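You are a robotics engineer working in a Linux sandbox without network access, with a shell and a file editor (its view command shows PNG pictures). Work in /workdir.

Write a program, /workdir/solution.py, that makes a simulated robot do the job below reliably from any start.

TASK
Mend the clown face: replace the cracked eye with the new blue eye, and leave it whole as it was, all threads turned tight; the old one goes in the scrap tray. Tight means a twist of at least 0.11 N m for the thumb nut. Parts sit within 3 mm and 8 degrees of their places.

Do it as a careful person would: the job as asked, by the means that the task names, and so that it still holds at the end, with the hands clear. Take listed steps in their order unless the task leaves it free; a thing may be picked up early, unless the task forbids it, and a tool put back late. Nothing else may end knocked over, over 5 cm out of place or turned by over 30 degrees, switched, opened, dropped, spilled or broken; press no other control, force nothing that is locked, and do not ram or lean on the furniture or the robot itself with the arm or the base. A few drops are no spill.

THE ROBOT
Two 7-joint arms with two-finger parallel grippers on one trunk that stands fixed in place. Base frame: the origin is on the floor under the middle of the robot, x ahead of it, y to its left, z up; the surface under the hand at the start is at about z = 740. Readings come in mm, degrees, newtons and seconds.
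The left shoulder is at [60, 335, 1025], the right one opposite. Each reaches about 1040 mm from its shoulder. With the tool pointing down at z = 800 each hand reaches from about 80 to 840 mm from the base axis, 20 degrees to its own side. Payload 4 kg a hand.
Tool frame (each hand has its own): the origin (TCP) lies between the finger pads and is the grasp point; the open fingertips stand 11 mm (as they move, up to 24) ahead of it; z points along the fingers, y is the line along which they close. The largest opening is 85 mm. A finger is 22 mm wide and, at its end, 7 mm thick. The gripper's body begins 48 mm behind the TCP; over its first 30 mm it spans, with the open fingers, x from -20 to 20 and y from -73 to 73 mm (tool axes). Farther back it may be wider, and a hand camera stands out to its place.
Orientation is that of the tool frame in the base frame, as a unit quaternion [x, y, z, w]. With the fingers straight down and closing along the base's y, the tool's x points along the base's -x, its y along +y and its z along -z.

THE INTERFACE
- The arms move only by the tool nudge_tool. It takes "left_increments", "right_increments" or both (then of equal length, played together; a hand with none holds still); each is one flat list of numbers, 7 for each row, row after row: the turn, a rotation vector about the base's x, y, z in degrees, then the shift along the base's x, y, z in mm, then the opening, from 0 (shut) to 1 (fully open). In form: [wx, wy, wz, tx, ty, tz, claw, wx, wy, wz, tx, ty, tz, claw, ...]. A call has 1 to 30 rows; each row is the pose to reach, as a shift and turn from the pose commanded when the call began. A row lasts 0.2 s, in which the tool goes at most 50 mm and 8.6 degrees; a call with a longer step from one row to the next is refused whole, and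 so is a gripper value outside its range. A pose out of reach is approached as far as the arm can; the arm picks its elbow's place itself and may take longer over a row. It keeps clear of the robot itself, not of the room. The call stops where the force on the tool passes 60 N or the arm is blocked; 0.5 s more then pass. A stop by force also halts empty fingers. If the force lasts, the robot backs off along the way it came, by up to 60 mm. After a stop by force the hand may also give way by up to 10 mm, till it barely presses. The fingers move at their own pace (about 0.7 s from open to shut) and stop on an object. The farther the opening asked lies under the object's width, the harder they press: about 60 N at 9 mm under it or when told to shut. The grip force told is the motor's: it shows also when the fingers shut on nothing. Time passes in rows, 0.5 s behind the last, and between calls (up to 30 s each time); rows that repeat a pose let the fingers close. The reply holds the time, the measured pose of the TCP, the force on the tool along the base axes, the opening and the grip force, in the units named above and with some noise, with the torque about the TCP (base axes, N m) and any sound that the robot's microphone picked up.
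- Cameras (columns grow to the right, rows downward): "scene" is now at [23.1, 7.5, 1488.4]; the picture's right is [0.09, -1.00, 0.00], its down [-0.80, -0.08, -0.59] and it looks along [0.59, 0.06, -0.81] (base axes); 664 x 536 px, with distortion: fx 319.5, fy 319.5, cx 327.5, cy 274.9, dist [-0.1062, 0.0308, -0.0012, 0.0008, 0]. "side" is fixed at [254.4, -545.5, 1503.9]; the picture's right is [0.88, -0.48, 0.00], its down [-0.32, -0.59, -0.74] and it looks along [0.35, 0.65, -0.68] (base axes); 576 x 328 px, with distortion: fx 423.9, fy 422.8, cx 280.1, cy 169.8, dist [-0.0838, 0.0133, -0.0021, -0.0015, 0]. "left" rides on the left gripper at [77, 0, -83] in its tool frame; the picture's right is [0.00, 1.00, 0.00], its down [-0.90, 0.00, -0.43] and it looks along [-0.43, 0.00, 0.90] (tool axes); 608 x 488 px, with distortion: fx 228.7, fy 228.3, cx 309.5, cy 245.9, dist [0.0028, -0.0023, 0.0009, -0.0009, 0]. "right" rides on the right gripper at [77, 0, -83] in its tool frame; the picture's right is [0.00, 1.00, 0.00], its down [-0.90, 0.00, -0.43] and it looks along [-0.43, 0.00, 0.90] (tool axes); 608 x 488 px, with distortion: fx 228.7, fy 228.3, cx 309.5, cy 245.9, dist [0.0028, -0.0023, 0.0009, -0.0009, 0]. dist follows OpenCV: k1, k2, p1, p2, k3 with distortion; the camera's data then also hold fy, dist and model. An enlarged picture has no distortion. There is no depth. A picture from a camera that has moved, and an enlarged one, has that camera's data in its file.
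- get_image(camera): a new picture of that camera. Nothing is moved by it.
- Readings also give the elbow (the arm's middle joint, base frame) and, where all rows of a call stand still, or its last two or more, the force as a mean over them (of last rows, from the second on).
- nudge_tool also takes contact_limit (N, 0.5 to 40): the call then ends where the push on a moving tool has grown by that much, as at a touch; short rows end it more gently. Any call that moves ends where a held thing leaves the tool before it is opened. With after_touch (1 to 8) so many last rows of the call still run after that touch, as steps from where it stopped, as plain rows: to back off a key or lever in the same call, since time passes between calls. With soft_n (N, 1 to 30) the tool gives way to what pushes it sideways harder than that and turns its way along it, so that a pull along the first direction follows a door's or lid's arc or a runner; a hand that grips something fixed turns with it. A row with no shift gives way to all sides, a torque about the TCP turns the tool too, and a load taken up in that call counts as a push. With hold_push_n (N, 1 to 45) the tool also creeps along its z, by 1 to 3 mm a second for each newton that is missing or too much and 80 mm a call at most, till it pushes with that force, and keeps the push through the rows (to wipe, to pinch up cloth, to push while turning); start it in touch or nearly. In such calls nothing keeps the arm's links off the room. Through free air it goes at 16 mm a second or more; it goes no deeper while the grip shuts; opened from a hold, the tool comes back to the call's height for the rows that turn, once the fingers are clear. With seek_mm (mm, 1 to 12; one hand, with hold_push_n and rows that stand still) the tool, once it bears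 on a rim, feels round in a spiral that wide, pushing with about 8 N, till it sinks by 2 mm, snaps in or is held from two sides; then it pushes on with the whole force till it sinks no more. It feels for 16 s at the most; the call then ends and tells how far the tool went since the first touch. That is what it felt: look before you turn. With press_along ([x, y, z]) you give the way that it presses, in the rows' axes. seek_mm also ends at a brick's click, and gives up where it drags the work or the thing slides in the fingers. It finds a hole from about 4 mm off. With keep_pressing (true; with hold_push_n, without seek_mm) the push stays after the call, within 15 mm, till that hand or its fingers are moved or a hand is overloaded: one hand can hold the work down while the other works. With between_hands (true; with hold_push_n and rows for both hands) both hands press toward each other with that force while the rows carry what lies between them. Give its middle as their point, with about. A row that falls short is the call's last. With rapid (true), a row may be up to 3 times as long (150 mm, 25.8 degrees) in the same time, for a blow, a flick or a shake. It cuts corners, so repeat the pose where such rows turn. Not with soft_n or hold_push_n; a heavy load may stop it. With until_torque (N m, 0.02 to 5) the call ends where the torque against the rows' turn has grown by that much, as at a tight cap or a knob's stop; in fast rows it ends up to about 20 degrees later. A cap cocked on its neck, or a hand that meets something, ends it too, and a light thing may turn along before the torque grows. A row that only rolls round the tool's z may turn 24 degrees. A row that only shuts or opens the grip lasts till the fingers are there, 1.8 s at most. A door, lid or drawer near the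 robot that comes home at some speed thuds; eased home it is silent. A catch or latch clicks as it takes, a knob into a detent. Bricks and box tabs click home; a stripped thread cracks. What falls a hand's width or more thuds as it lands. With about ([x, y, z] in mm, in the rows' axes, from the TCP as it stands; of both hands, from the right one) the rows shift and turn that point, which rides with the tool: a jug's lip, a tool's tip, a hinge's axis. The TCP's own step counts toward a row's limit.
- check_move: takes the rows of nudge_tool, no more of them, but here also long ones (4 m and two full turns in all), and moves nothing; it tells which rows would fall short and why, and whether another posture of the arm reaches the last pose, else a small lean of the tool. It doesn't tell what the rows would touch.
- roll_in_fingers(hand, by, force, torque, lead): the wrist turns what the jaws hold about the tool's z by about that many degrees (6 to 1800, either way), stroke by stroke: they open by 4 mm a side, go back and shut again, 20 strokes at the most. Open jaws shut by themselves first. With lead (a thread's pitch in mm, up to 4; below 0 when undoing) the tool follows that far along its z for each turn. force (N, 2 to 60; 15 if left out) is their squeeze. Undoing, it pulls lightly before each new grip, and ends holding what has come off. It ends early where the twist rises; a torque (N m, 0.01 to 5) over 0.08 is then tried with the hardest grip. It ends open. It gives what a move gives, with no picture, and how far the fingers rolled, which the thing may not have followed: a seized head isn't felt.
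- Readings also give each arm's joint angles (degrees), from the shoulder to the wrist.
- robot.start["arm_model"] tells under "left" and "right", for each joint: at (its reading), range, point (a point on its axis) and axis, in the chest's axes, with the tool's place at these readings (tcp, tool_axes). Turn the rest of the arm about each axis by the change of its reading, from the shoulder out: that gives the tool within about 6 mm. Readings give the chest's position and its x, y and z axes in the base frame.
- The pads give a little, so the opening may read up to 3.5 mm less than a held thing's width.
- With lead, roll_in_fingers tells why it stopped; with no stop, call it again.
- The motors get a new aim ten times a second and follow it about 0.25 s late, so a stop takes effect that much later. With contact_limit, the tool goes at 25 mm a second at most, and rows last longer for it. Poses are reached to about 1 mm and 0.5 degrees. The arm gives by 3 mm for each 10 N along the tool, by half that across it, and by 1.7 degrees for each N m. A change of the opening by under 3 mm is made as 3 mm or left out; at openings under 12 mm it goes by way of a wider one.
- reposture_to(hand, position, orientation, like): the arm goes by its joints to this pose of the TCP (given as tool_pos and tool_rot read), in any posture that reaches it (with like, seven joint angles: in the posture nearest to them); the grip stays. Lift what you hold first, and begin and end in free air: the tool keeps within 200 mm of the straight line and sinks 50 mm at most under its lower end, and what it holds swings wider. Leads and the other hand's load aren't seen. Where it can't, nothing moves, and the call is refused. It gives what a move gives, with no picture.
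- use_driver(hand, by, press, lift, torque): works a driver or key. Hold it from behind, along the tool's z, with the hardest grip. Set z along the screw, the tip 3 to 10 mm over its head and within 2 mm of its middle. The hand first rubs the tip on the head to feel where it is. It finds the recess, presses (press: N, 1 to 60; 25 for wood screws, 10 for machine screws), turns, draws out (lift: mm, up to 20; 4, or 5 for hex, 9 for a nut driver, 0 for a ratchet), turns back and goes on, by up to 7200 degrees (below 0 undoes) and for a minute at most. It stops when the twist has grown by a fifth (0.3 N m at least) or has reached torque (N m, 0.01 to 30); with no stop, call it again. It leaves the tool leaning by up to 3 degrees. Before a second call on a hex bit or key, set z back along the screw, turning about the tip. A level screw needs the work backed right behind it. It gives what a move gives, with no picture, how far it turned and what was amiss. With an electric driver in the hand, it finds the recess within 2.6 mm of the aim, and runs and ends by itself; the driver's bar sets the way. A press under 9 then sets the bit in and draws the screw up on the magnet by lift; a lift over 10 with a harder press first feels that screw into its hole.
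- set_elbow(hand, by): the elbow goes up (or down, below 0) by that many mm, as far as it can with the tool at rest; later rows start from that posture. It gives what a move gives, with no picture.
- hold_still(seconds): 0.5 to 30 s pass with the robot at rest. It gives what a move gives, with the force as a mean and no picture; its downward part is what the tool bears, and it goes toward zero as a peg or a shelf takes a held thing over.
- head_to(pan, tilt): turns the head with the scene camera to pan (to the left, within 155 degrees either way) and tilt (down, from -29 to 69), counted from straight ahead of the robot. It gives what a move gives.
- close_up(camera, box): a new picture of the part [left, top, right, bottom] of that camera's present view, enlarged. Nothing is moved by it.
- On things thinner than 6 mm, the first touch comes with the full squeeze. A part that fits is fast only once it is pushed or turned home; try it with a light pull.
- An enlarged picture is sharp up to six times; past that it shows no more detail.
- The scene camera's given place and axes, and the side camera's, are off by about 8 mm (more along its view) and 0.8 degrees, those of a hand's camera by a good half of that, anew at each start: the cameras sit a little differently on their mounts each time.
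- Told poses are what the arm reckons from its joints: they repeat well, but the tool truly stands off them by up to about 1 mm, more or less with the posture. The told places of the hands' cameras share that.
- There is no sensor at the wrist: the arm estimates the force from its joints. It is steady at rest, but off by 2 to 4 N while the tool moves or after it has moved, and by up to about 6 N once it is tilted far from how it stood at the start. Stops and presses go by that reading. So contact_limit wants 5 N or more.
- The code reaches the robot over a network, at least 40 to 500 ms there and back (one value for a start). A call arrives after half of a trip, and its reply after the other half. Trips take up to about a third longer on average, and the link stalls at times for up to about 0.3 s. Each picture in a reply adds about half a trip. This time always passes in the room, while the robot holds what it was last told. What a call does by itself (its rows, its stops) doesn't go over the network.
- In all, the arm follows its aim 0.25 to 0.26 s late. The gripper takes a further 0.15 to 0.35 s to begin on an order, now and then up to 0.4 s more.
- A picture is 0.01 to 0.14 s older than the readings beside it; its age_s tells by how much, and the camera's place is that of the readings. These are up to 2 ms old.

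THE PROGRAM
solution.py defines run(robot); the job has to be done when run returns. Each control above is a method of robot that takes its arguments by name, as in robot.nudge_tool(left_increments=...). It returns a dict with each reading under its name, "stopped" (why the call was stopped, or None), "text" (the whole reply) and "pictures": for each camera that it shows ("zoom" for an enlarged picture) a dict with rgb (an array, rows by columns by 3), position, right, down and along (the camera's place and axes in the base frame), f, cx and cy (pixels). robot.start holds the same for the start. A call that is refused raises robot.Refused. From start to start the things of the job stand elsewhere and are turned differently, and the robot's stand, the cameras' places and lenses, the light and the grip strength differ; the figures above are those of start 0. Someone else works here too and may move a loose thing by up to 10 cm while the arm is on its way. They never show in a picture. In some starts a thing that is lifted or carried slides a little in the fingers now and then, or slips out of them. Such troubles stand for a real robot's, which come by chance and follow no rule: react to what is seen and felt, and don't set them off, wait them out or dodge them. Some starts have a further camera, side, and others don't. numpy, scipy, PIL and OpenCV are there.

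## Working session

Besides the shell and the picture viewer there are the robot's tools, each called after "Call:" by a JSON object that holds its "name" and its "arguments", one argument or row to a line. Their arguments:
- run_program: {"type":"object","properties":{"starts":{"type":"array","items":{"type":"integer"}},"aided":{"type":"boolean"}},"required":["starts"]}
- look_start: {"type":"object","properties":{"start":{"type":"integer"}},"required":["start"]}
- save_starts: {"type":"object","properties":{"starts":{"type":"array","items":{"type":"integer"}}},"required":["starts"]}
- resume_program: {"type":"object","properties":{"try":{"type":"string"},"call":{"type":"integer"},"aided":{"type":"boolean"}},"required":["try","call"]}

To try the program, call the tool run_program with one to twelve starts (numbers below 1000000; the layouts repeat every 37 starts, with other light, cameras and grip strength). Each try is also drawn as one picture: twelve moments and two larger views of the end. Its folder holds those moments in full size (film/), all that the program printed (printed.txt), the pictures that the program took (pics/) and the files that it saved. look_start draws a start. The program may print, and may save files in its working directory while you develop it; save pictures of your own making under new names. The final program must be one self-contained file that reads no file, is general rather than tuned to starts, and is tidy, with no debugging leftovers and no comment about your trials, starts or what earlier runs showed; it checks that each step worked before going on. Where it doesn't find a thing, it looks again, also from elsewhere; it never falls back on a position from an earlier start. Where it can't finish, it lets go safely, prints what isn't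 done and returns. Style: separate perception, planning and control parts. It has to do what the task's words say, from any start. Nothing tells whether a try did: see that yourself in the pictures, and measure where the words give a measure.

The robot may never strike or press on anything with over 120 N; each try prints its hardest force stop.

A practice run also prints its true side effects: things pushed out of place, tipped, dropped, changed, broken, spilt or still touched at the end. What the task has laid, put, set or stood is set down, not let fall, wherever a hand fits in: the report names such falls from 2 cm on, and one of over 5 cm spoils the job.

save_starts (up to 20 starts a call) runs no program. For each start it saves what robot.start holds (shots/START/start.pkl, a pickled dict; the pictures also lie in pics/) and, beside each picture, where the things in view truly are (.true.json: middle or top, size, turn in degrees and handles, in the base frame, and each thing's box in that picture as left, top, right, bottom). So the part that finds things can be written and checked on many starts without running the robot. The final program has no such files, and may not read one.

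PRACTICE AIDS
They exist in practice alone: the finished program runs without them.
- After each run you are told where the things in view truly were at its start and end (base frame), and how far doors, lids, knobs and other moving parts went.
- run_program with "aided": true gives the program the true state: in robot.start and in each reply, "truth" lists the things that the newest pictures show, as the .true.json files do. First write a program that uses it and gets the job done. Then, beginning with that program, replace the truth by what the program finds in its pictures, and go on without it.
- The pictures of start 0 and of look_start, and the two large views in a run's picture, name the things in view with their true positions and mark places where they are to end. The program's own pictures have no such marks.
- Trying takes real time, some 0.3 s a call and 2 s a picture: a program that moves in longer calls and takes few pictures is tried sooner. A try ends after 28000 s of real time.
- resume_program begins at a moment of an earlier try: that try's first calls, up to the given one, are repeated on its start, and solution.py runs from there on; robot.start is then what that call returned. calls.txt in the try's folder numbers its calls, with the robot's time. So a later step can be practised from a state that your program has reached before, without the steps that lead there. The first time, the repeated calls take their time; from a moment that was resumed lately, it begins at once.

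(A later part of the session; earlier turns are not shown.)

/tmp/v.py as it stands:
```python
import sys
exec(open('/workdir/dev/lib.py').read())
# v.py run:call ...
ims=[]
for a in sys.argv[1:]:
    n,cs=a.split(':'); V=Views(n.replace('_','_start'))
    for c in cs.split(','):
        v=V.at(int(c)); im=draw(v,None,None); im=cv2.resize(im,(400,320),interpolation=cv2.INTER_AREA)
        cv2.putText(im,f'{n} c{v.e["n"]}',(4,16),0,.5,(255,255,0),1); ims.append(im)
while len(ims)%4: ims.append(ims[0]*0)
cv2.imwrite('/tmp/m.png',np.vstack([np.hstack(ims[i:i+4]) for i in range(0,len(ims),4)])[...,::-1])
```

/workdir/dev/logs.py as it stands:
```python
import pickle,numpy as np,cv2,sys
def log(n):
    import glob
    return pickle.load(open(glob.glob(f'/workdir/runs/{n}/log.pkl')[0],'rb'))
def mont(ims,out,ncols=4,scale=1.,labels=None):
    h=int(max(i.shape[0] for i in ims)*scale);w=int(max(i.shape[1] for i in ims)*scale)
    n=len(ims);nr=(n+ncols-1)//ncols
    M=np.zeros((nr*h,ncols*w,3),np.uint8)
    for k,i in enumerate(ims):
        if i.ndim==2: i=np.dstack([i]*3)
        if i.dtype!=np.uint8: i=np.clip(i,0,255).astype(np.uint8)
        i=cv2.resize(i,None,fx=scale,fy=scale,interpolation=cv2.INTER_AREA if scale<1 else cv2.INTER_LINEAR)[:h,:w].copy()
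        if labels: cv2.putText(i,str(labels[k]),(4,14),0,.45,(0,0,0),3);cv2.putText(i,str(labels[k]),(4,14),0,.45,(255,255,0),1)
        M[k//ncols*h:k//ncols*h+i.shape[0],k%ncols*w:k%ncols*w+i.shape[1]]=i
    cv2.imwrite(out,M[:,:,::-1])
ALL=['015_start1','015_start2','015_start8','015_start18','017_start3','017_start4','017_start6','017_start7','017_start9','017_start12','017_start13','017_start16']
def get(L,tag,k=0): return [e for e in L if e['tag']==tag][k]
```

```bash
cd /workdir && python3 /tmp/v.py 025_6:205,207,209 025_17:182,184,329,333 025_9:137,141,143 025_15:440,450 025_0:440,450,460,470; cat dev/lib.py
```

```text
import sys;sys.path.insert(0,'/workdir/dev')
from logs import *
import glob,os
for f in sorted(glob.glob('/workdir/src/[a-z]_*.py')): exec(compile(open(f).read(),f,'exec'))
np.set_printoptions(precision=2,suppress=True,linewidth=170)
def tr(e,name,near=None):
    c=[t for t in e['truth'] if t['name']==name]
    if near is not None: c.sort(key=lambda t:np.linalg.norm(np.array(t['centre'][:2])-near[:2]))
    return c[0] if c else None
def miss(view,shape,place,others=(),reach=1.):
    m=find_edges(shape,place,view,view.frame,view.cover(view.blinds),[ConvexHull(s).equations for s in others],reach); px,sc=view.project(carry(place,m.points))
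    return m,np.sum((m.edges-px)*m.normals,1)/sc
def draw(view,shape,place,others=(),gamma=1):
    im=(255*np.clip(view.rgb*(np.array([205,175,130])/view.camera.wood)/255,0,1)**gamma).astype(np.uint8).copy()
    bl=view.cover(view.blinds); im[bl]=im[bl]*.7+np.array([0,0,50])
    if shape is None: return im
    m,ms=miss(view,shape,place,others,.8); px,sc=view.project(carry(place,m.points))
    for p,d,f in zip(px,ms,m.found):
        cv2.circle(im,tuple(np.round(p*8).astype(int)),9,(0,255,0) if f and abs(d)<max(.45,.9/sc.mean()) else (255,0,255),-1,cv2.LINE_AA,3)
    return im
CAL=[f'018_start{s}' for s in (0,5,14,15,9,11)]
def camtool(e): return View(e['pic'],None).told@inverse(CAMERA_IN_TOOL)
class Run:
    def __init__(s,n):
        s.n=n; s.L=log(n); s.cam=Camera(); s.cam.mount,s.b,s.H,s.nose,s.cam.wood=pickle.load(open('/workdir/dev/cal.pkl','rb'))[n]
        s.head=upright(s.nose+[7.9,0,-42.3]); s.table=s.head[2,3]-52.3
    def v(s,tag,k=0):
        e=s.L[tag] if isinstance(tag,int) else get(s.L,tag,k)
        v=View(e['pic'],s.cam,e['p'] if s.b is None else camtool(e)[:3,3]-s.b,e['o']); v.e=e; return v
PARTS={p.name:p for p in (PLATE,NUT,CLAMP,TRAY,OLD_EYE,NEW_EYE,GOOD_EYE)}
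class Views:
    def __init__(s,n): s.n=n; s.L=pickle.load(open(f'/workdir/runs/{n}/views.pkl','rb'))
    def at(s,c):
        e=min(s.L,key=lambda e:abs(e['n']-c)); return s.view(e)
    def view(s,e):
        cam=Camera(); cam.mount,cam.wood=e['mount'],e['wood']
        if e['tool'] is not None and e['n']<30: cam.mount=s.L[-1]['mount']
        v=View(dict(e['pic'],rgb=cv2.imdecode(e['jpg'],1)),cam,None if e['tool'] is None else e['tool'][:3,3],e['o']); v.e=e
        if e['head'] is not None:
            v.bench=Bench(e['head']); v.bench.places={PARTS[k]:p for k,p in e['places'].items()}
        v.hold=Hold(PARTS[e['hold'][0]],*e['hold'][1:]) if e['hold'] else None
        return v
```

View /tmp/m.png

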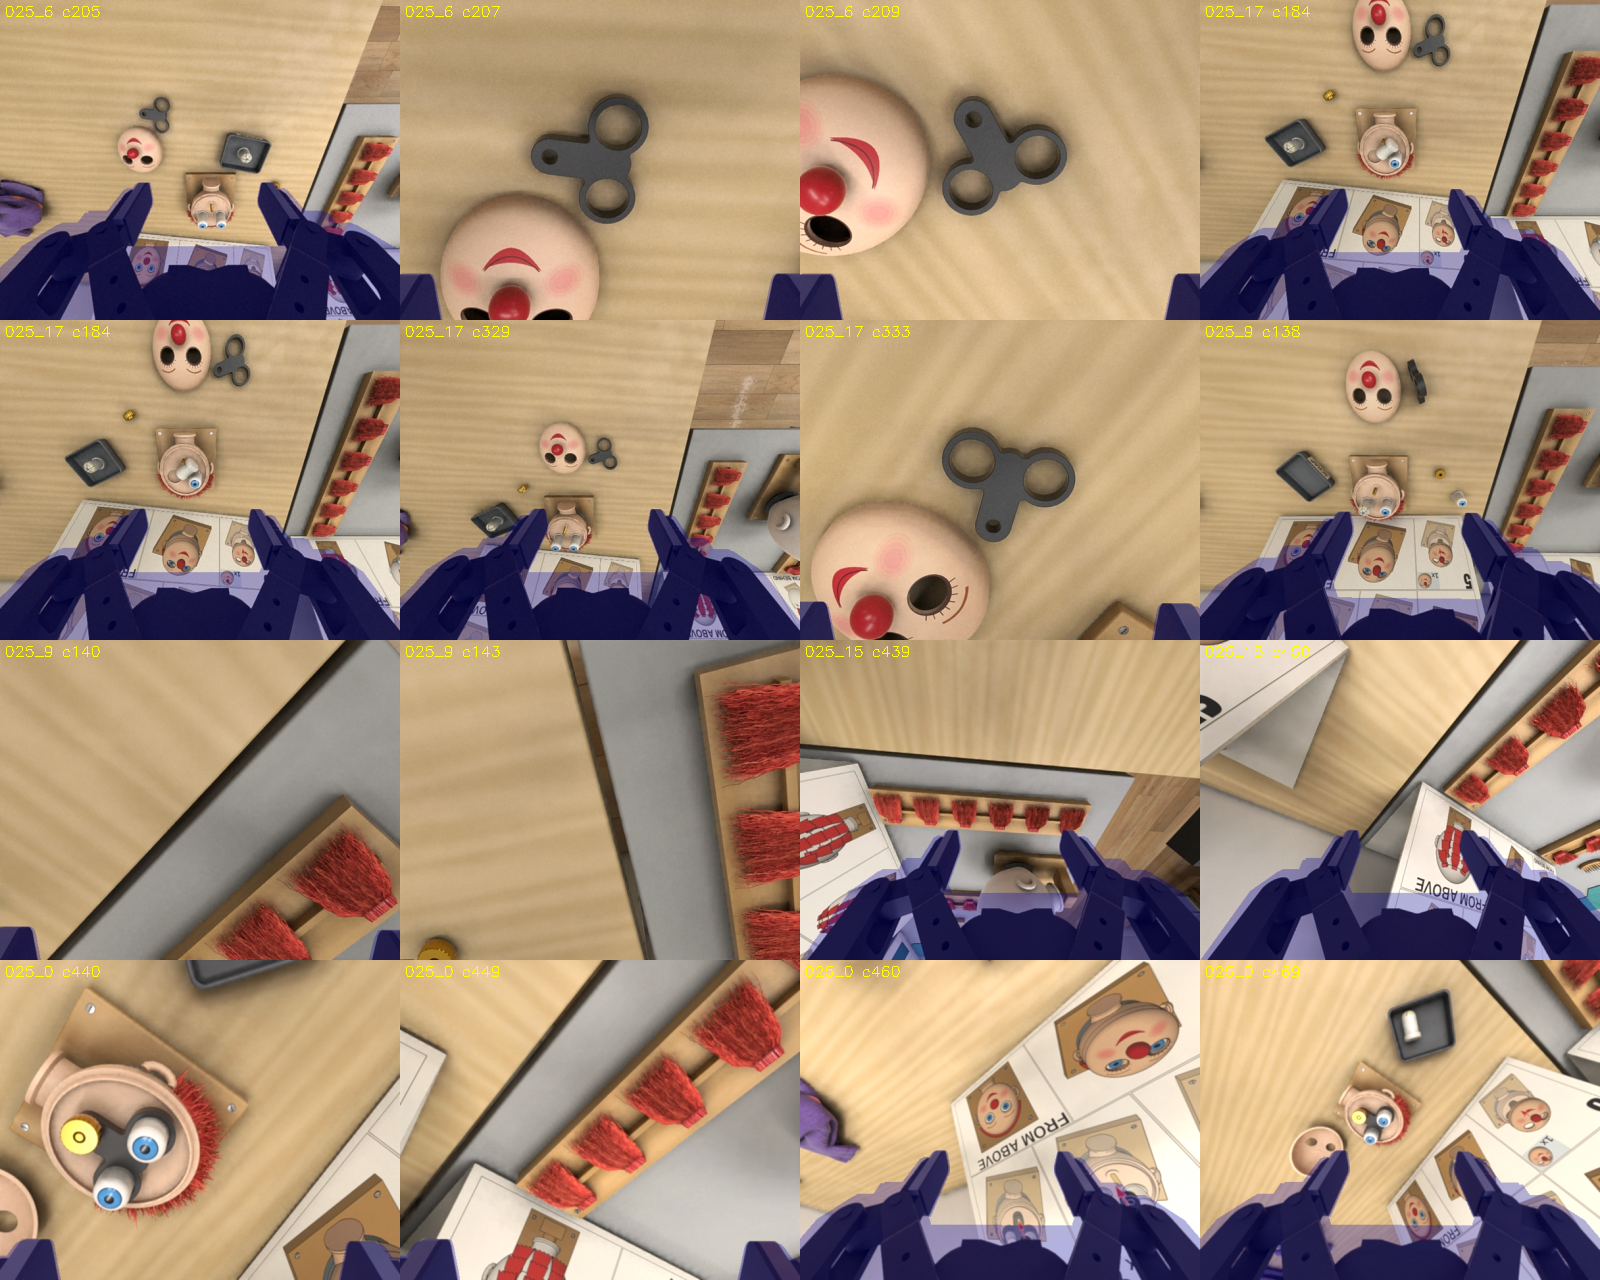

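```bash
cd /workdir && for f in runs/0*/out.txt; do grep -n -B7 "left the tool" $f | grep -E "take_hold|put |left the tool|first_in_reach" | cut -c1-200 | sed "s#^#$(echo $f | cut -d/ -f2) #"; done | tail -70; ls runs | cut -c1-3 | sort | uniq -c | tr '\n' ' '; grep -l "left the tool" runs/*/calls.txt runs/*/printed.txt 2>/dev/null | head -40
```

```text
017_start12 32:     > stopped in row 3 (left hand): the held thing left the tool; the commanded pose is now the measured one
017_start13 20:     > stopped in row 8 (right hand): the held thing left the tool; the commanded pose is now the measured one
017_start13 25:     > stopped in row 5 (right hand): the held thing left the tool; the commanded pose is now the measured one
017_start4 18:     > stopped in row 3 (left hand): the held thing left the tool; the commanded pose is now the measured one
017_start4 33:     > stopped in row 4 (left hand): the held thing left the tool; the commanded pose is now the measured one
017_start4 48:     > stopped in row 1 (left hand): the held thing left the tool; the commanded pose is now the measured one
022_start12 76-[ 240 c124]   = take_hold eye clamp Hold(0.93 pinch[ 0.   -0.05 16.83] swing6.1) err[-0.8 -0.1 -0.3] yaw-90.0 tilt0
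022_start12 78-[ 243 c125]  put Parking
022_start12 79-[ 243 c126]   = first_in_reach  Plan(-1.09 P[541.2 214.8 766.4][ 0. -6. -0.]) 
022_start12 80:[ 245 c128]     > nudge_tool stopped in row 5 (left hand): the held thing left the tool [568.5, 177.7, 856.8] F [-0.1, 0.3, -0.4] Tz -0.14 o 0.0 g 34.1 yaw 0.4
022_start12 148-[ 350 c203]    = take_hold thumb nut Hold(0.97 pinch[-0.05 -0.06 17.4 ] swing-0.1) err[ 0.4 -0.1 -0.6] yaw-23.0 tilt0
022_start12 149-[ 350 c203]   put Seat
022_start12 150-[ 350 c204]    = first_in_reach  Plan(0.03 P[633.9  85.  835.9][ 0.  0. -0.]) 
022_start12 151:[ 352 c205]      > nudge_tool stopped in row 3 (left hand): the held thing left the tool [654.8, 203.9, 856.6] F [0.0, -0.3, 0.9] Tz -0.02 o 0.0 g 33.9 yaw 0.2
022_start13 61-[ 254 c112]   = take_hold thumb nut Hold(0.96 pinch[ 0.36  0.05 17.39] swing-0.2) err[ 0.6 -0.6  0.9] yaw-143.0 tilt0
022_start13 63-[ 256 c113]  put Parking
022_start13 64-[ 256 c114]   = first_in_reach  Plan(-1.56 P[595.6   4.2 766.9][0. 0. 0.]) 
022_start13 65:[ 259 c116]     > nudge_tool stopped in row 5 (right hand): the held thing left the tool [596.1, 3.5, 852.1] F [1.5, -1.8, -2.4] Tz -0.15 o 0.0 g 28.9 yaw 0.2
022_start13 196-[ 448 c257]    = take_hold thumb nut Hold(0.95 pinch[ 0.15  0.13 16.52] swing-0.0) err[ 0.3  0.1 -0.8] yaw-36.0 tilt0
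022_start13 197-[ 448 c257]   put Seat
022_start13 198-[ 448 c258]    = first_in_reach  Plan(0.01 P[ 634.7 -115.8  834.8][-0.  0. -0.]) 
022_start13 199:[ 450 c259]      > nudge_tool stopped in row 2 (right hand): the held thing left the tool [524.2, -154.2, 826.7] F [1.5, 1.2, -1.6] Tz -0.24 o 0.0 g 29.5 yaw -0.0
022_start13 302-[ 584 c356]    = take_hold thumb nut Hold(0.78 pinch[ 0.87  0.02 17.05] swing-0.1) err[-0.8 -1.1 -0.8] yaw-157.0 tilt180
022_start13 303-[ 584 c356]   put Seat
022_start13 304-[ 584 c357]    = first_in_reach  Plan(0.01 P[ 635.4 -115.7  835.3][0. 0. 0.]) 
022_start13 305:[ 588 c359]      > nudge_tool stopped in row 5 (right hand): the held thing left the tool [635.5, -115.7, 856.7] F [2.2, -0.8, 0.8] Tz -0.13 o 0.0 g 30.1 yaw 0.1
022_start3 60-[ 237 c105]   = take_hold thumb nut Hold(0.96 pinch[ 0.34  0.1  17.27] swing0.4) err[-0.3  0.3  0.8] yaw-13.0 tilt0
022_start3 62-[ 238 c106]  put Parking
022_start3 63-[ 238 c107]   = first_in_reach  Plan(-1.48 P[594.6 105.5 766.5][ 0. -0. -0.]) 
022_start3 64:[ 241 c109]     > nudge_tool stopped in row 5 (right hand): the held thing left the tool [602.7, 81.9, 855.8] F [0.4, 1.1, -2.3] Tz -0.04 o 0.0 g 27.3 yaw 0.0
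022_start6 21-[  62 c48]   = take_hold face plate Hold(0.70 pinch[ 0.04 -0.05 16.81] swing0.1) err[0.6 0.2 0.7] yaw-90.0 tilt0
022_start6 23-[  66 c49]  put Parking
022_start6 24-[  66 c50]   = first_in_reach  Plan(-1.36 P[ 587.1 -124.6  799.9][ 0. -0. -0.]) 
022_start6 26-[  69 c54]   = first_in_reach  Plan(-1.09 P[ 528.4 -104.4  799.9][ 0. -4. -0.]) 
022_start6 27:[  72 c56]     > nudge_tool stopped in row 3 (left hand): the held thing left the tool [528.9, -103.4, 865.0] F [0.9, -0.8, 0.5] Tz 0.02 o 0.0 g 39.5 yaw 0.5
022_start7 129-[ 365 c189]   = take_hold eye clamp Hold(0.95 pinch[ 0.55  0.21 16.56] swing0.0) err[-0.1  0.3 -0.1] yaw-89.0 tilt0
022_start7 130-[ 365 c189]  put Seat
022_start7 131-[ 365 c190]   = first_in_reach  Plan(0.92 P[637.1  34.9 819.4][-0. -0.  0.]) 
022_start7 132:[ 368 c191]     > nudge_tool stopped in row 3 (left hand): the held thing left the tool [571.2, -105.9, 852.3] F [0.2, 0.6, -1.7] Tz 0.0 o 0.0 g 29.2 yaw 0.1
023_start11 99-[ 307 c159]   = first_in_reach  Plan(1.43 P[639.5 155.3 765.8][ 0. 45. -0.]) 
023_start11 101-[ 317 c164]   = first_in_reach  None 
023_start11 102-[ 317 c164]   !! SETBACK the thumb nut cannot be put down as it is held
023_start11 104-[ 317 c164]  put Parking
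023_start11 105-[ 317 c165]   = first_in_reach  Plan(18.62 P[606.6 162.  767.4][ 30. -38.   0.]) 
023_start11 106:[ 319 c166]     > nudge_tool stopped in row 2 (left hand): the held thing left the tool [639.8, 155.7, 835.9] F [-1.3, 2.1, -2.6] Tz -0.47 o 0.0 g 37.4 yaw -0.1
023_start16 190-[ 414 c252]    = take_hold thumb nut Hold(0.97 pinch[ 0.18  0.12 16.72] swing0.2) err[ 0.8  0.2 -1. ] yaw-157.0 tilt1
023_start16 191-[ 414 c252]   put Seat
023_start16 192-[ 414 c253]    = first_in_reach  Plan(0.03 P[584.6 -65.4 834.8][ 0. -0.  0.]) 
023_start16 193:[ 416 c254]      > nudge_tool stopped in row 3 (right hand): the held thing left the tool [606.6, 55.6, 856.1] F [0.4, -1.1, -1.0] Tz -0.09 o 0.0 g 28.4 yaw 0.2
023_start8 264-[ 693 c371]    = take_hold face plate Hold(0.79 pinch[-0.08  0.15 16.41] swing0.1) err[ 1.1 -0.4  0.8] yaw-89.0 tilt0
023_start8 265-[ 693 c371]   put Seat
023_start8 266-[ 693 c372]    = first_in_reach  Plan(0.02 P[647.1 -14.9 853.6][ 0. -0.  0.]) 
023_start8 267:[ 696 c374]      > nudge_tool stopped in row 1 (right hand): the held thing left the tool [647.6, -167.3, 880.1] F [-0.3, 0.6, -0.1] Tz 0.03 o 0.0 g 33.9 yaw 1.1
025_start10 118-[ 310 c181]   = take_hold new eye Hold(0.90 pinch[ 0.28  0.06 16.24] swing-12.1) err[-0.1  0.5 -0.1] yaw105.0 tilt0
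025_start10 119-[ 310 c181]  put Seat
025_start10 120-[ 310 c182]   = first_in_reach  Plan(1.33 P[661.9 -30.3 828.8][-60.  12.   0.]) 
025_start10 121:[ 313 c184]     > nudge_tool stopped in row 5 (right hand): the held thing left the tool [702.0, 30.2, 870.5] F [-2.2, 0.3, 0.2] Tz -0.03 o 0.0 g 32.6 yaw -7.0
025_start10 193:[ 439 c277]     > nudge_tool heard: thud | stopped in row 10 (right hand): the held thing left the tool [681.0, 77.5, 899.7] F [-0.8, -1.3, 0.6] Tz 0.11 o 0.0 g 28.2 yaw -23.2
      1 002       1 003       1 004       1 005       1 006       1 007       1 008       1 009       1 010       1 011       1 012       1 013       1 014       4 015       1 016       8 017       6 018       3 019       1 020       3 021      12 022      12 023       1 024      12 025 runs/008_start0/printed.txt
```

```bash
cd /workdir && for f in runs/02[2-5]*/out.txt; do awk -v n=$(echo $f | cut -d/ -f2) '/\] +take /{part=$0; sub(/.*take /,"",part); sub(/ P\[.*/,"",part)} /left the tool/{s=$0; sub(/.*left the tool /,"",s); sub(/ F .*/,"",s); printf "\n%s %s slip@%s -> ", n, part, s; w=1} /INJECT drop/{s=$0; sub(/.*\) /,"",s); printf "\n%s %s INJ@%s -> ", n, part, s; w=1} w&&/= (recognise|refine) /&&index($0,part){s=$0; sub(/.*Fit\(/,"",s); if(s+0>0.55){printf "%s", s; w=0}}' $f; done | cut -c1-170 | sort -k2,3 -s; echo; f(){ cut -c1-190 runs/$1/out.txt | grep -v "touch \[" | grep -v feel_toward | grep -v measure | awk -v a=$2 -v b=$3 '{t=substr($0,2,4)+0; if(t>=a&&t<=b)print}'; }; f 025_start1 330 372
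```

```text
023_start2 cracked eye INJ@[ 674.7 -164.5  867.1] -> 0.76 P[ 682.7 -166.3  751.8][-275.   85.    0.]) err[ 0.1 -0.5 -0.6] yaw-4.0 tilt95
023_start4 cracked eye INJ@[ 528.7 -113.7  877.3] -> 
023_start9 cracked eye INJ@[614.1 -32.4 853.8] -> 0.56 P[613.7 -33.3 788. ] h0.1 t0.0) err[ 0.7 -4.3 -2. ] yaw-82.0 tilt37
025_start0 cracked eye INJ@[596.4  54.  875.3] -> 0.90 P[588.8  61.  755.9][-220.   84.  -10.]) err[-0.  -1.  -0.8] yaw85.0 tilt95
025_start1 cracked eye INJ@[660.1 141.3 872. ] -> 0.95 P[667.8 244.1 757.9][124.  83.  -3.]) err[ 0.4 -0.9  0.9] yaw35.0 tilt95
025_start11 cracked eye INJ@[592.7  -1.2 860.1] -> 0.89 P[590.7  -2.1 752.5] h-0.1 t0.3) err[-0.3 -0.1  0.5] yaw-108.0 tilt0
025_start12 cracked eye INJ@[649.   25.9 865.3] -> 
025_start15 cracked eye INJ@[600.5 -56.5 863.7] -> 0.94 P[ 649.7 -117.   753.8][129.  85.   0.]) err[ 0.1 -0.8  1.4] yaw-146.0 tilt95
025_start5 cracked eye INJ@[594.5  42.8 874.6] -> 0.92 P[595.1  42.4 761.4] h-0.4 t0.5) err[ 0.2  0.2 -0.6] yaw-39.0 tilt0
025_start8 cracked eye INJ@[650.2  79.6 873.2] -> 0.78 P[518.4 141.2 740.4] h0.0 t0.0) err[0.4 0.2 0.4] yaw-29.0 tilt0
022_start12 eye clamp slip@[568.5, 177.7, 856.8] -> 0.98 P[645.7 274.2 740.2] h-173.5 t0.0) err[-0.6 -0.8  0.7] yaw97.0 tilt0
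022_start7 eye clamp slip@[571.2, -105.9, 852.3] -> 0.98 P[ 501.2 -105.5  740.4] h6.8 t0.0) err[0.5 0.5 0.9] yaw-83.0 tilt0
023_start16 eye clamp INJ@[586.8 -64.3 855.8] -> 0.88 P[584.1 -65.2 792.8] h0.1 t0.0) err[ 0.5 -0.2 -0.7] yaw-90.0 tilt0
023_start5 eye clamp INJ@[585.9 -64.8 858.8] -> 0.94 P[584.8 -64.8 793.2] h-0.4 t0.0) err[ 0.2  0.1 -0.3] yaw-90.0 tilt0
023_start8 eye clamp INJ@[601.8  20.9 857.2] -> 0.98 P[607.   91.4 740.5] h148.4 t0.0) err[0.1 0.6 1. ] yaw-122.0 tilt180
025_start1 eye clamp INJ@[550.7  -4.2 856.5] -> 0.98 P[473.5 -27.  740. ] h-133.4 t0.0) err[-0.4 -0.7  0.5] yaw-43.0 tilt180
025_start10 eye clamp INJ@[622.2  -1.5 856.5] -> 0.92 P[589.   48.9 744.2] h-7.5 t25.6) err[-0.3  0.4 -0.1] yaw-103.0 tilt25
025_start10 eye clamp slip@[681.0, 77.5, 899.7] -> 0.90 P[772.  -13.4 739.9] h7.4 t0.0) err[ 0.2 -0.2  0.4] yaw98.0 tilt180
025_start11 eye clamp INJ@[651.3  93.4 856.6] -> 0.99 P[644.3 167.3 740.6] h122.6 t0.0) 
025_start12 eye clamp INJ@[651.1 110.6 857.1] -> 0.99 P[697.  216.8 740.7] h-82.5 t0.0) 
025_start15 eye clamp INJ@[506.8 116.3 857.3] -> 0.92 P[439.8 162.4 741.4] h47.8 t0.0) err[0.5 0.3 1.9] yaw-42.0 tilt0
025_start15 eye clamp INJ@[568.3  51.4 856.8] -> 
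025_start17 eye clamp INJ@[560.1  48.  856. ] -> 0.90 P[504.6  41.3 739.5] h109.9 t0.0) err[-0.3 -0.3  0. ] yaw-160.0 tilt180
025_start3 eye clamp INJ@[573.7 -97.5 850.4] -> 0.96 P[ 536.9 -150.6  739.8] h-99.0 t0.0) err[-0.9  0.2  0.3] yaw171.0 tilt0
025_start6 eye clamp INJ@[506.   10.3 856.2] -> 0.99 P[446.6  12.7 739.9] h175.0 t0.0) err[0.2 0.2 0.4] yaw-95.0 tilt180
025_start6 eye clamp INJ@[498.9  19.8 838.5] -> 0.98 P[465.4 -86.7 739.9] h82.4 t0.0) err[0.7 0.5 0.4] yaw-8.0 tilt0
025_start9 eye clamp INJ@[538.8  34.6 857. ] -> 
022_start6 face plate slip@[528.9, -103.4, 865.0] -> 0.82 P[491.  -96.7 740.1] h-14.1 t0.0) err[1.4 0.2 0.4] yaw-104.0 tilt0
023_start6 face plate INJ@[647.5  35.4 889.5] -> 
023_start7 face plate INJ@[588.5  31.8 882.9] -> 
023_start8 face plate slip@[647.6, -167.3, 880.1] -> 0.69 P[ 603.7 -178.6  740.5] h16.6 t0.0) err[ 1.1 -0.5  0.8] yaw-73.0 tilt0
025_start0 face plate INJ@[ 597.4 -112.7  892.8] -> 
025_start10 face plate INJ@[ 647.  -126.4  885. ] -> 0.87 P[ 623.6 -133.5  739.9] h6.2 t0.0) err[ 1.  -0.5  0.2] yaw-84.0 tilt0
023_start1 new eye INJ@[694.3 -62.3 849.6] -> 0.62 P[682.8  33.3 756.6][269.  86.   1.]) err[-0.4  0.3  0.5] yaw57.0 tilt126
023_start3 new eye INJ@[663.3 -32.9 869.4] -> 0.97 P[662.9 -32.1 787.2] h0.4 t0.0) err[-1.1  0.9  0.2] yaw-145.0 tilt0
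025_start0 new eye INJ@[545.  -28.2 869.2] -> 0.88 P[546.  -23.  751.3] h-1.5 t1.0) err[ 0.2 -0.1 -0.7] yaw65.0 tilt0
025_start1 new eye INJ@[681.9 -10.5 854.2] -> 
025_start10 new eye slip@[702.0, 30.2, 870.5] -> 0.96 P[713.1 130.4 752.3][-90.  85.   0.]) err[ 0.2  0.5 -0.2] yaw-49.0 tilt95
025_start11 new eye INJ@[606.5  42.7 859.8] -> 0.94 P[375.3  95.3 753. ][-15.  85.   0.]) err[-0.3 -0.1  0.5] yaw91.0 tilt95
025_start15 new eye INJ@[618.5  40.9 870.7] -> 0.98 P[624.2  18.6 800.4] h-77.5 t83.2) err[ 0.5 -0.   1.4] yaw87.0 tilt82
025_start17 new eye INJ@[642.   11.6 869.1] -> 0.87 P[636.8   1.  803.4][-49.  87.  29.]) err[ 0.3 -0.5 -0.4] yaw32.0 tilt95
025_start5 new eye INJ@[516.6 -25.4 869.4] -> 0.97 P[516.6 -32.6 740. ] h0.0 t0.0) err[0.6 0.4 0. ] yaw49.0 tilt0
025_start8 new eye INJ@[686.2 -31.1 849.5] -> 
022_start12 thumb nut slip@[654.8, 203.9, 856.6] -> 0.73 P[635.1 262.7 749.9] h148.3 t90.0) err[-0.4 -0.6  0.8] yaw58.0 tilt90
022_start13 thumb nut slip@[596.1, 3.5, 852.1] -> 0.78 P[632.8  32.  749.7] h121.8 t90.0) err[ 0.  -0.5  0.6] yaw32.0 tilt90
022_start13 thumb nut slip@[524.2, -154.2, 826.7] -> 0.76 P[ 500.2 -149.6  740. ] h0.0 t0.0) err[ 0.3 -0.6  0.2] yaw-164.0 tilt180
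022_start13 thumb nut slip@[635.5, -115.7, 856.7] -> 0.92 P[686.8  62.4 740. ] h0.0 t0.0) err[ 0.9 -1.6  0.2] yaw114.0 tilt0
022_start3 thumb nut slip@[602.7, 81.9, 855.8] -> 0.69 P[600.8 119.9 749.4] h-164.2 t90.0) err[-1.3  0.4  0.3] yaw-74.0 tilt90
023_start11 thumb nut slip@[639.8, 155.7, 835.9] -> 0.93 P[632.9 155.5 740.8] h0.0 t0.0) err[0.  0.5 1. ] yaw157.0 tilt0
023_start16 thumb nut INJ@[583.8 -65.6 855.5] -> 0.79 P[584.2 -65.1 808.6] h0.1 t0.0) err[ 0.3 -0.1  0.8] yaw-166.0 tilt0
023_start16 thumb nut slip@[606.6, 55.6, 856.1] -> 0.76 P[556.3  18.7 748.5] h-121.5 t90.0) err[-0.5 -0.8 -0.6] yaw-30.0 tilt90
023_start5 thumb nut INJ@[584.7 -65.1 852.1] -> 0.80 P[584.  -65.3 809. ] h0.1 t0.0) err[ 0.1 -0.3  1.2] yaw-151.0 tilt0
023_start8 thumb nut INJ@[620.9 -15.  850.3] -> 0.83 P[564.9  24.9 751. ][-2.  0.  0.]) 
025_start10 thumb nut INJ@[603.  82. 852.] -> 0.87 P[602.7  82.2 739.9] h0.0 t0.0) err[0.8 0.2 0.2] yaw-174.0 tilt0
025_start10 thumb nut INJ@[612.9  50.9 834.8] -> 0.92 P[612.1  51.1 739.9] h0.0 t0.0) err[0.3 0.1 0.2] yaw-169.0 tilt0
025_start12 thumb nut INJ@[643.9 142.6 857.5] -> 0.86 P[636.5 237.6 751.2][-2.  0.  0.]) err[-0.7 -0.4  0.9] yaw108.0 tilt180
025_start15 thumb nut INJ@[577.8 131.5 857.4] -> 0.92 P[577.  131.3 741.4] h0.0 t0.0) err[0.1 0.3 1.7] yaw177.0 tilt0
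025_start17 thumb nut INJ@[598.8 -69.6 851.6] -> 0.82 P[ 572.9 -107.1  748.2] h-145.1 t90.0) err[-0.4 -0.1 -0.9] yaw125.0 tilt90
025_start3 thumb nut INJ@[609.4  59.5 851. ] -> 0.90 P[609.4  59.1 739.8] h0.0 t0.0) err[-0.5  0.1  0.1] yaw-157.0 tilt0
025_start3 thumb nut INJ@[612.4  49.8 838.5] -> 0.91 P[612.3  50.  739.8] h0.0 t0.0) err[-0.6  0.   0.1] yaw-150.0 tilt0
025_start6 thumb nut INJ@[638.1  67.7 856.9] -> 0.87 P[623.4 181.7 739.9] h0.0 t0.0) err[0.5 0.7 0.2] yaw-154.0 tilt0

[ 333 c148]  look_at scrap tray
[ 336 c150]   INJECT drop ('drop', 'cracked eye', 'Scrap', 0.46) [660.1 141.3 872. ]
[ 340 c152]   !! SETBACK the part slipped out of the fingers (injected)
[ 340 c152] recover 
[ 344 c154] bring cracked eye Scrap
[ 344 c154]  search cracked eye
[ 346 c156]   examine cracked eye [658.75 258.05 758.04]
[ 353 c160]    = recognise cracked eye Fit(0.95 P[667.8 244.1 757.9][124.  83.  -3.]) err[ 0.4 -0.9  0.9] yaw35.0 tilt95
[ 353 c160]   = examine  True 
[ 353 c160] bring new eye Seat
[ 353 c161]  = first_in_reach  Plan(2.04 P[662.5  64.4 826.8][60.  9.  0.]) 
[ 353 c161]  take new eye P[-2.5  0.4 39.5][-10.   9.   0.]
[ 362 c164]   = refine new eye Fit(0.99 P[697.3 -62.6 740. ] h0.0 t0.0) err[ 0.3 -0.6  0. ] yaw-16.0 tilt0
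[ 365 c166]   = refine new eye Fit(0.83 P[697.3 -62.7 740. ] h0.0 t0.0) err[ 0.3 -0.7  0. ] yaw-16.0 tilt0
[ 368 c168]   = take_hold new eye Hold(0.80 pinch[ 0.19 -0.02 16.21] swing-9.1) err[ 0.4 -0.6  0. ] yaw-16.0 tilt0
[ 368 c168]  put Seat
[ 368 c169]   = first_in_reach  Plan(1.47 P[662.3  64.3 829.1][60.  9. -0.]) 
```

```bash
cd /workdir && f(){ cut -c1-170 runs/$1/out.txt | grep -v "touch \[" | grep -v feel_toward | grep -v measure | awk -v a=$2 -v b=$3 '{t=substr($0,2,4)+0; if(t>=a&&t<=b)print}'; }; echo --15; f 025_start15 272 345 | grep -v first_in; echo ...; f 025_start15 385 560 | grep -v first_in | head -70; echo --10; f 025_start10 364 470 | grep -v first_in
```

```text
--15
[ 273 c158]   !! SETBACK the part slipped out of the fingers (injected)
[ 273 c158] recover 
[ 276 c160] bring cracked eye Scrap
[ 276 c160]  search cracked eye
[ 278 c162]   examine cracked eye [ 637.84 -105.23  759.43]
[ 282 c166]    = recognise cracked eye Fit(0.94 P[ 649.7 -117.   753.8][129.  85.   0.]) err[ 0.1 -0.8  1.4] yaw-146.0 tilt95
[ 282 c166]   = examine  True 
[ 282 c166]  fish_out cracked eye
[ 282 c166]   take cracked eye P[-19.2   4.2  15. ] h78.6 t86.9 35.71
[ 286 c169]    = refine cracked eye Fit(0.97 P[ 650.  -117.1  753.8][129.  85.   0.]) err[ 0.4 -1.   1.4] yaw-146.0 tilt95
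[ 289 c171]    = refine cracked eye Fit(0.96 P[ 649.8 -116.8  753.8][129.  85.   0.]) err[ 0.1 -0.7  1.4] yaw-146.0 tilt95
[ 291 c173]    = take_hold cracked eye Hold(0.90 pinch[ 1.35  7.66 20.44] swing109.7) err[0.1 0.6 1.4] yaw-146.0 tilt95
[ 291 c173]   shed 
[ 299 c178]    = lower  14.17 
[ 303 c180]  search cracked eye
[ 306 c183]   examine cracked eye [494.67 -76.93 759.43]
[ 310 c187]    = recognise cracked eye Fit(0.91 P[506.1 -88.1 753.8][128.  85.   0.]) err[ 0.7 -0.8  1.4] yaw-146.0 tilt95
[ 310 c187]   = examine  True 
[ 310 c188]  take cracked eye P[-15.5   0.   19.6] h0.0 t75.0
[ 317 c191]   = refine cracked eye Fit(0.97 P[505.9 -87.8 753.8][128.  85.   0.]) err[ 0.5 -0.4  1.4] yaw-146.0 tilt95
[ 319 c193]   = refine cracked eye Fit(0.95 P[505.8 -88.1 753.8][128.  85.   0.]) err[ 0.4 -0.7  1.4] yaw-146.0 tilt95
[ 321 c195]   = take_hold cracked eye Hold(0.90 pinch[ 0.11  0.03 15.76] swing-105.0) err[ 0.9 -0.8  1.4] yaw-146.0 tilt95
[ 321 c195]  look_at scrap tray
[ 327 c198]   = refine scrap tray Fit(0.72 P[ 595.1 -157.9  741.4] h83.0 t0.0) err[0.1 0.1 1.4] yaw-97.0 tilt0
[ 327 c198]  put Scrap
[ 330 c202]   = check_hold  Hold(0.90 pinch[ 0.11  0.03 15.76] swing-105.0) err[-0.9  0.3  2.2] yaw88.0 tilt95 same
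[ 335 c204]   = lower  0.40 
[ 337 c207]   = refine cracked eye Fit(0.13 P[ 580.1 -158.3  757.8][ 2. 85. -0.]) err[ 0.  11.4  1.4] yaw-26.0 tilt95
[ 337 c207]   !! SETBACK the cracked eye is not where it should be
[ 337 c207] recover 
[ 340 c209] bring cracked eye Scrap
[ 340 c209]  search cracked eye
[ 341 c211]   examine cracked eye [ 597.13 -169.22  759.43]
[ 345 c215]    = recognise cracked eye Fit(0.99 P[ 579.5 -171.5  759.1][ 7. 85.  6.]) err[-0.7 -0.2  2.5] yaw-26.0 tilt95
[ 345 c215]   = examine  True 
[ 345 c215] bring new eye Seat
[ 345 c216]  take new eye P[ 0.   0.  39.7][30. -0.  0.]
...
[ 386 c246]   = examine  False 
[ 389 c249]   examine new eye [629.65  50.05 759.43]
[ 394 c253]   = examine  False 
[ 396 c256]   examine new eye [ 598.72 -141.84  759.43]
[ 401 c260]   = examine  False 
[ 401 c261]   examine new eye [643.06  80.49 759.43]
[ 407 c265]    = recognise new eye Fit(0.00 P[613.4  28.1 741.4] h0.0 t0.0) err[  5.4   3.1 -42.6] yaw87.0 tilt82
[ 407 c265]   = examine  False 
[ 416 c268]   examine new eye [454.77 167.86 759.43]
[ 422 c272]   = examine  False 
[ 425 c275]   examine new eye [642.11  36.26 759.43]
[ 431 c279]   = examine  False 
[ 431 c280]   examine new eye [ 612.84 -122.64  759.43]
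[ 436 c284]   = examine  False 
[ 436 c285]   examine new eye [737.53 105.   759.43]
[ 442 c289]   = examine  False 
[ 445 c291]   examine new eye [592.55  47.97 759.43]
[ 451 c295]   = examine  False 
[ 454 c298]   examine new eye [631.53  66.16 759.43]
[ 459 c302]   = examine  False 
[ 464 c307]   examine new eye [464.27 175.88 759.43]
[ 470 c311]   = examine  False 
[ 470 c312]   examine new eye [664.52   1.92 759.43]
[ 475 c316]    = recognise new eye Fit(0.98 P[624.2  18.6 800.4] h-77.5 t83.2) err[ 0.5 -0.   1.4] yaw87.0 tilt82
[ 475 c316]   = examine  True 
[ 475 c316]  fish_out new eye
[ 475 c316]   take new eye P[19.2  5.1 18. ][184.  81.  37.] 35.16
[ 487 c318]    = refine new eye Fit(0.95 P[623.8  19.1 800.4] h-77.2 t83.2) err[0.2 0.4 1.4] yaw87.0 tilt82
[ 490 c320]    = refine new eye Fit(0.90 P[624.5  18.5 800.4] h-77.3 t83.2) err[ 0.8 -0.2  1.4] yaw87.0 tilt82
[ 492 c322]    = take_hold new eye Hold(0.44 pinch[-4.29  5.78 19.3 ] swing-81.5) err[ 1.8 -4.2  0.4] yaw76.0 tilt78
[ 494 c324]   shed 
[ 502 c329]    = lower  17.47 
[ 504 c331]  search new eye
[ 509 c333]   examine new eye [639.28 181.03 759.43]
[ 514 c337]    = recognise new eye Fit(0.92 P[650.5 168.  753.8][122.  85.   0.]) err[ 0.4 -0.8  1.4] yaw8.0 tilt95
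[ 514 c337]   = examine  True 
[ 514 c338]  take new eye P[-18.5   0.   30.5][ 0. 65.  0.]
[ 520 c341]   = refine new eye Fit(0.98 P[650.2 167.8 753.8][122.  85.   0.]) err[ 0.2 -0.9  1.4] yaw8.0 tilt95
[ 522 c343]   = refine new eye Fit(0.91 P[650.3 167.4 753.8][122.  85.   0.]) err[ 0.3 -1.3  1.4] yaw8.0 tilt95
[ 524 c345]   = take_hold new eye Hold(0.94 pinch[-1.7  -0.02 19.92] swing-65.0) err[ 0.3 -1.3  1.4] yaw8.0 tilt95
[ 524 c345]  put Seat
[ 531 c350]   = check_hold  Hold(0.94 pinch[-1.7  -0.02 19.92] swing-65.0) err[-0.3 -0.4  0.6] yaw29.0 tilt0 same
[ 535 c352]   = lower  -0.41 
[ 538 c355]   = refine new eye Fit(0.94 P[614.2  17.2 788.7] h40.2 t0.0) err[ 0.2 -0.8  1.7] yaw29.0 tilt0
[ 538 c356] = refine good eye Fit(0.92 P[615.1  54.5 788.7] h0.3 t0.0) err[1.1 0.5 1.7] yaw-91.0 tilt0
[ 538 c356] bring good eye Seat
[ 538 c356] bring eye clamp Seat
[ 538 c357]  take eye clamp P[ 2.   0.  26.2][ 0. -0.  0.]
[ 543 c361]   = refine eye clamp Fit(1.00 P[439.5 161.9 741.4] h47.7 t0.0) err[ 0.2 -0.2  1.9] yaw-42.0 tilt0
[ 546 c363]   = refine eye clamp Fit(1.00 P[439.2 161.7 741.4] h47.8 t0.0) err[-0.1 -0.4  1.9] yaw-42.0 tilt0
[ 547 c365]   = take_hold eye clamp Hold(0.99 pinch[ 0.29 -0.09 16.26] swing-0.0) err[ 0.  -0.3  0.9] yaw-42.0 tilt0
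[ 547 c365]  put Seat
[ 551 c368]   INJECT drop ('drop', 'eye clamp', 'Seat', 0.88) [568.3  51.4 856.8]
[ 553 c370]   !! SETBACK the part slipped out of the fingers (injected)
[ 553 c370] recover 
[ 556 c372] bring eye clamp Seat
[ 557 c374]  = refine eye clamp Fit(0.34 P[581.9  35.3 794.4] h0.1 t0.0) 
[ 557 c374]  search eye clamp
[ 559 c376]   examine eye clamp [580.87 309.96 749.43]
--10
[ 365 c225]   !! SETBACK the part slipped out of the fingers (injected)
[ 365 c225] recover 
[ 367 c227] bring eye clamp Seat
[ 369 c229]  = refine eye clamp Fit(0.31 P[632.  -14.5 792.9] h-0.4 t0.0) err[ 44.4 -62.6  44.4] yaw-103.0 tilt25
[ 369 c229]  search eye clamp
[ 370 c231]   examine eye clamp [609.77  48.92 747.91]
[ 375 c235]    = recognise eye clamp Fit(0.92 P[589.   48.9 744.2] h-7.5 t25.6) err[-0.3  0.4 -0.1] yaw-103.0 tilt25
[ 375 c235]   = examine  True 
[ 375 c235]  fish_out eye clamp
[ 375 c235]   take eye clamp P[25.5 -3.6 18.6][-63. -25.  -6.] 57.58
[ 381 c237]    = refine eye clamp Fit(0.97 P[589.1  49.3 744.2] h-7.4 t25.6) err[-0.2  0.9 -0.1] yaw-103.0 tilt25
[ 383 c239]    = refine eye clamp Fit(0.93 P[589.   49.1 744.2] h-7.3 t25.6) err[-0.3  0.7 -0.1] yaw-103.0 tilt25
[ 386 c241]    = take_hold eye clamp Hold(0.92 pinch[  7.79 -18.14  15.76] swing25.0) err[ 0.5  1.  -0.1] yaw-104.0 tilt25
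[ 386 c241]   shed 
[ 390 c244]      > nudge_tool right hand out of reach, approached as far as the arm can: row 4 (row 4: joint 4 at its end (1 is at the shoulder) [650.9, 103.0, 784.0] F [
[ 392 c245]      > nudge_tool right hand out of reach, approached as far as the arm can: row 3 (row 3: joint 4 at its end (1 is at the shoulder) [651.2, 103.3, 783.3] F [
[ 392 c245]    !! SETBACK the arm does not reach that far
[ 392 c245] recover 
[ 392 c245]  put Parking
[ 392 c245]   !! SETBACK the eye clamp cannot be put down as it is held
[ 392 c245]  shed 
[ 397 c248]     > nudge_tool right hand out of reach, approached as far as the arm can: row 4 (row 4: joint 4 at its end (1 is at the shoulder) [651.9, 103.7, 783.3] F [-
[ 399 c249]     > nudge_tool right hand out of reach, approached as far as the arm can: row 3 (row 3: joint 4 at its end (1 is at the shoulder) [652.1, 103.8, 783.5] F [0
[ 399 c249]   !! SETBACK the arm does not reach that far
[ 400 c250]    > nudge_tool right hand out of reach, approached as far as the arm can: row 4 (row 4: joint 4 at its end (1 is at the shoulder) [642.7, 96.7, 871.0] F [-1.
[ 402 c251]    > nudge_tool right hand out of reach, approached as far as the arm can: row 2 (row 2: joint 4 at its end (1 is at the shoulder) [642.1, 97.5, 868.8] F [-1.
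[ 402 c251] bring eye clamp Seat
[ 402 c251]  search eye clamp
[ 406 c254]   examine eye clamp [558.37 219.41 747.91]
[ 411 c258]   = examine  False 
[ 414 c261]   examine eye clamp [580.57 216.92 747.91]
[ 419 c265]   = examine  False 
[ 431 c274]   examine eye clamp [776.38 238.37 747.91]
[ 436 c276]    !! SETBACK there is no room to look
[ 439 c277]     > nudge_tool heard: thud | stopped in row 10 (right hand): the held thing left the tool [681.0, 77.5, 899.7] F [-0.8, -1.3, 0.6] Tz 0.11 o 0.0 g 28.2 yaw 
[ 442 c279]   examine eye clamp [791.56  -5.3  747.91]
[ 447 c283]    = recognise eye clamp Fit(0.90 P[772.  -13.4 739.9] h7.4 t0.0) err[ 0.2 -0.2  0.4] yaw98.0 tilt180
[ 447 c283]   = examine  True 
[ 447 c284]  take eye clamp P[-2.4  0.  27. ][-180.  -16.    0.]
[ 458 c288]   = refine eye clamp Fit(1.00 P[772.4 -13.2 739.9] h7.4 t0.0) err[0.7 0.  0.4] yaw98.0 tilt180
[ 462 c290]   !! SETBACK the fingers met something on their way to the eye clamp
[ 462 c290] recover 
[ 465 c292] bring eye clamp Seat
[ 465 c292]  search eye clamp
```

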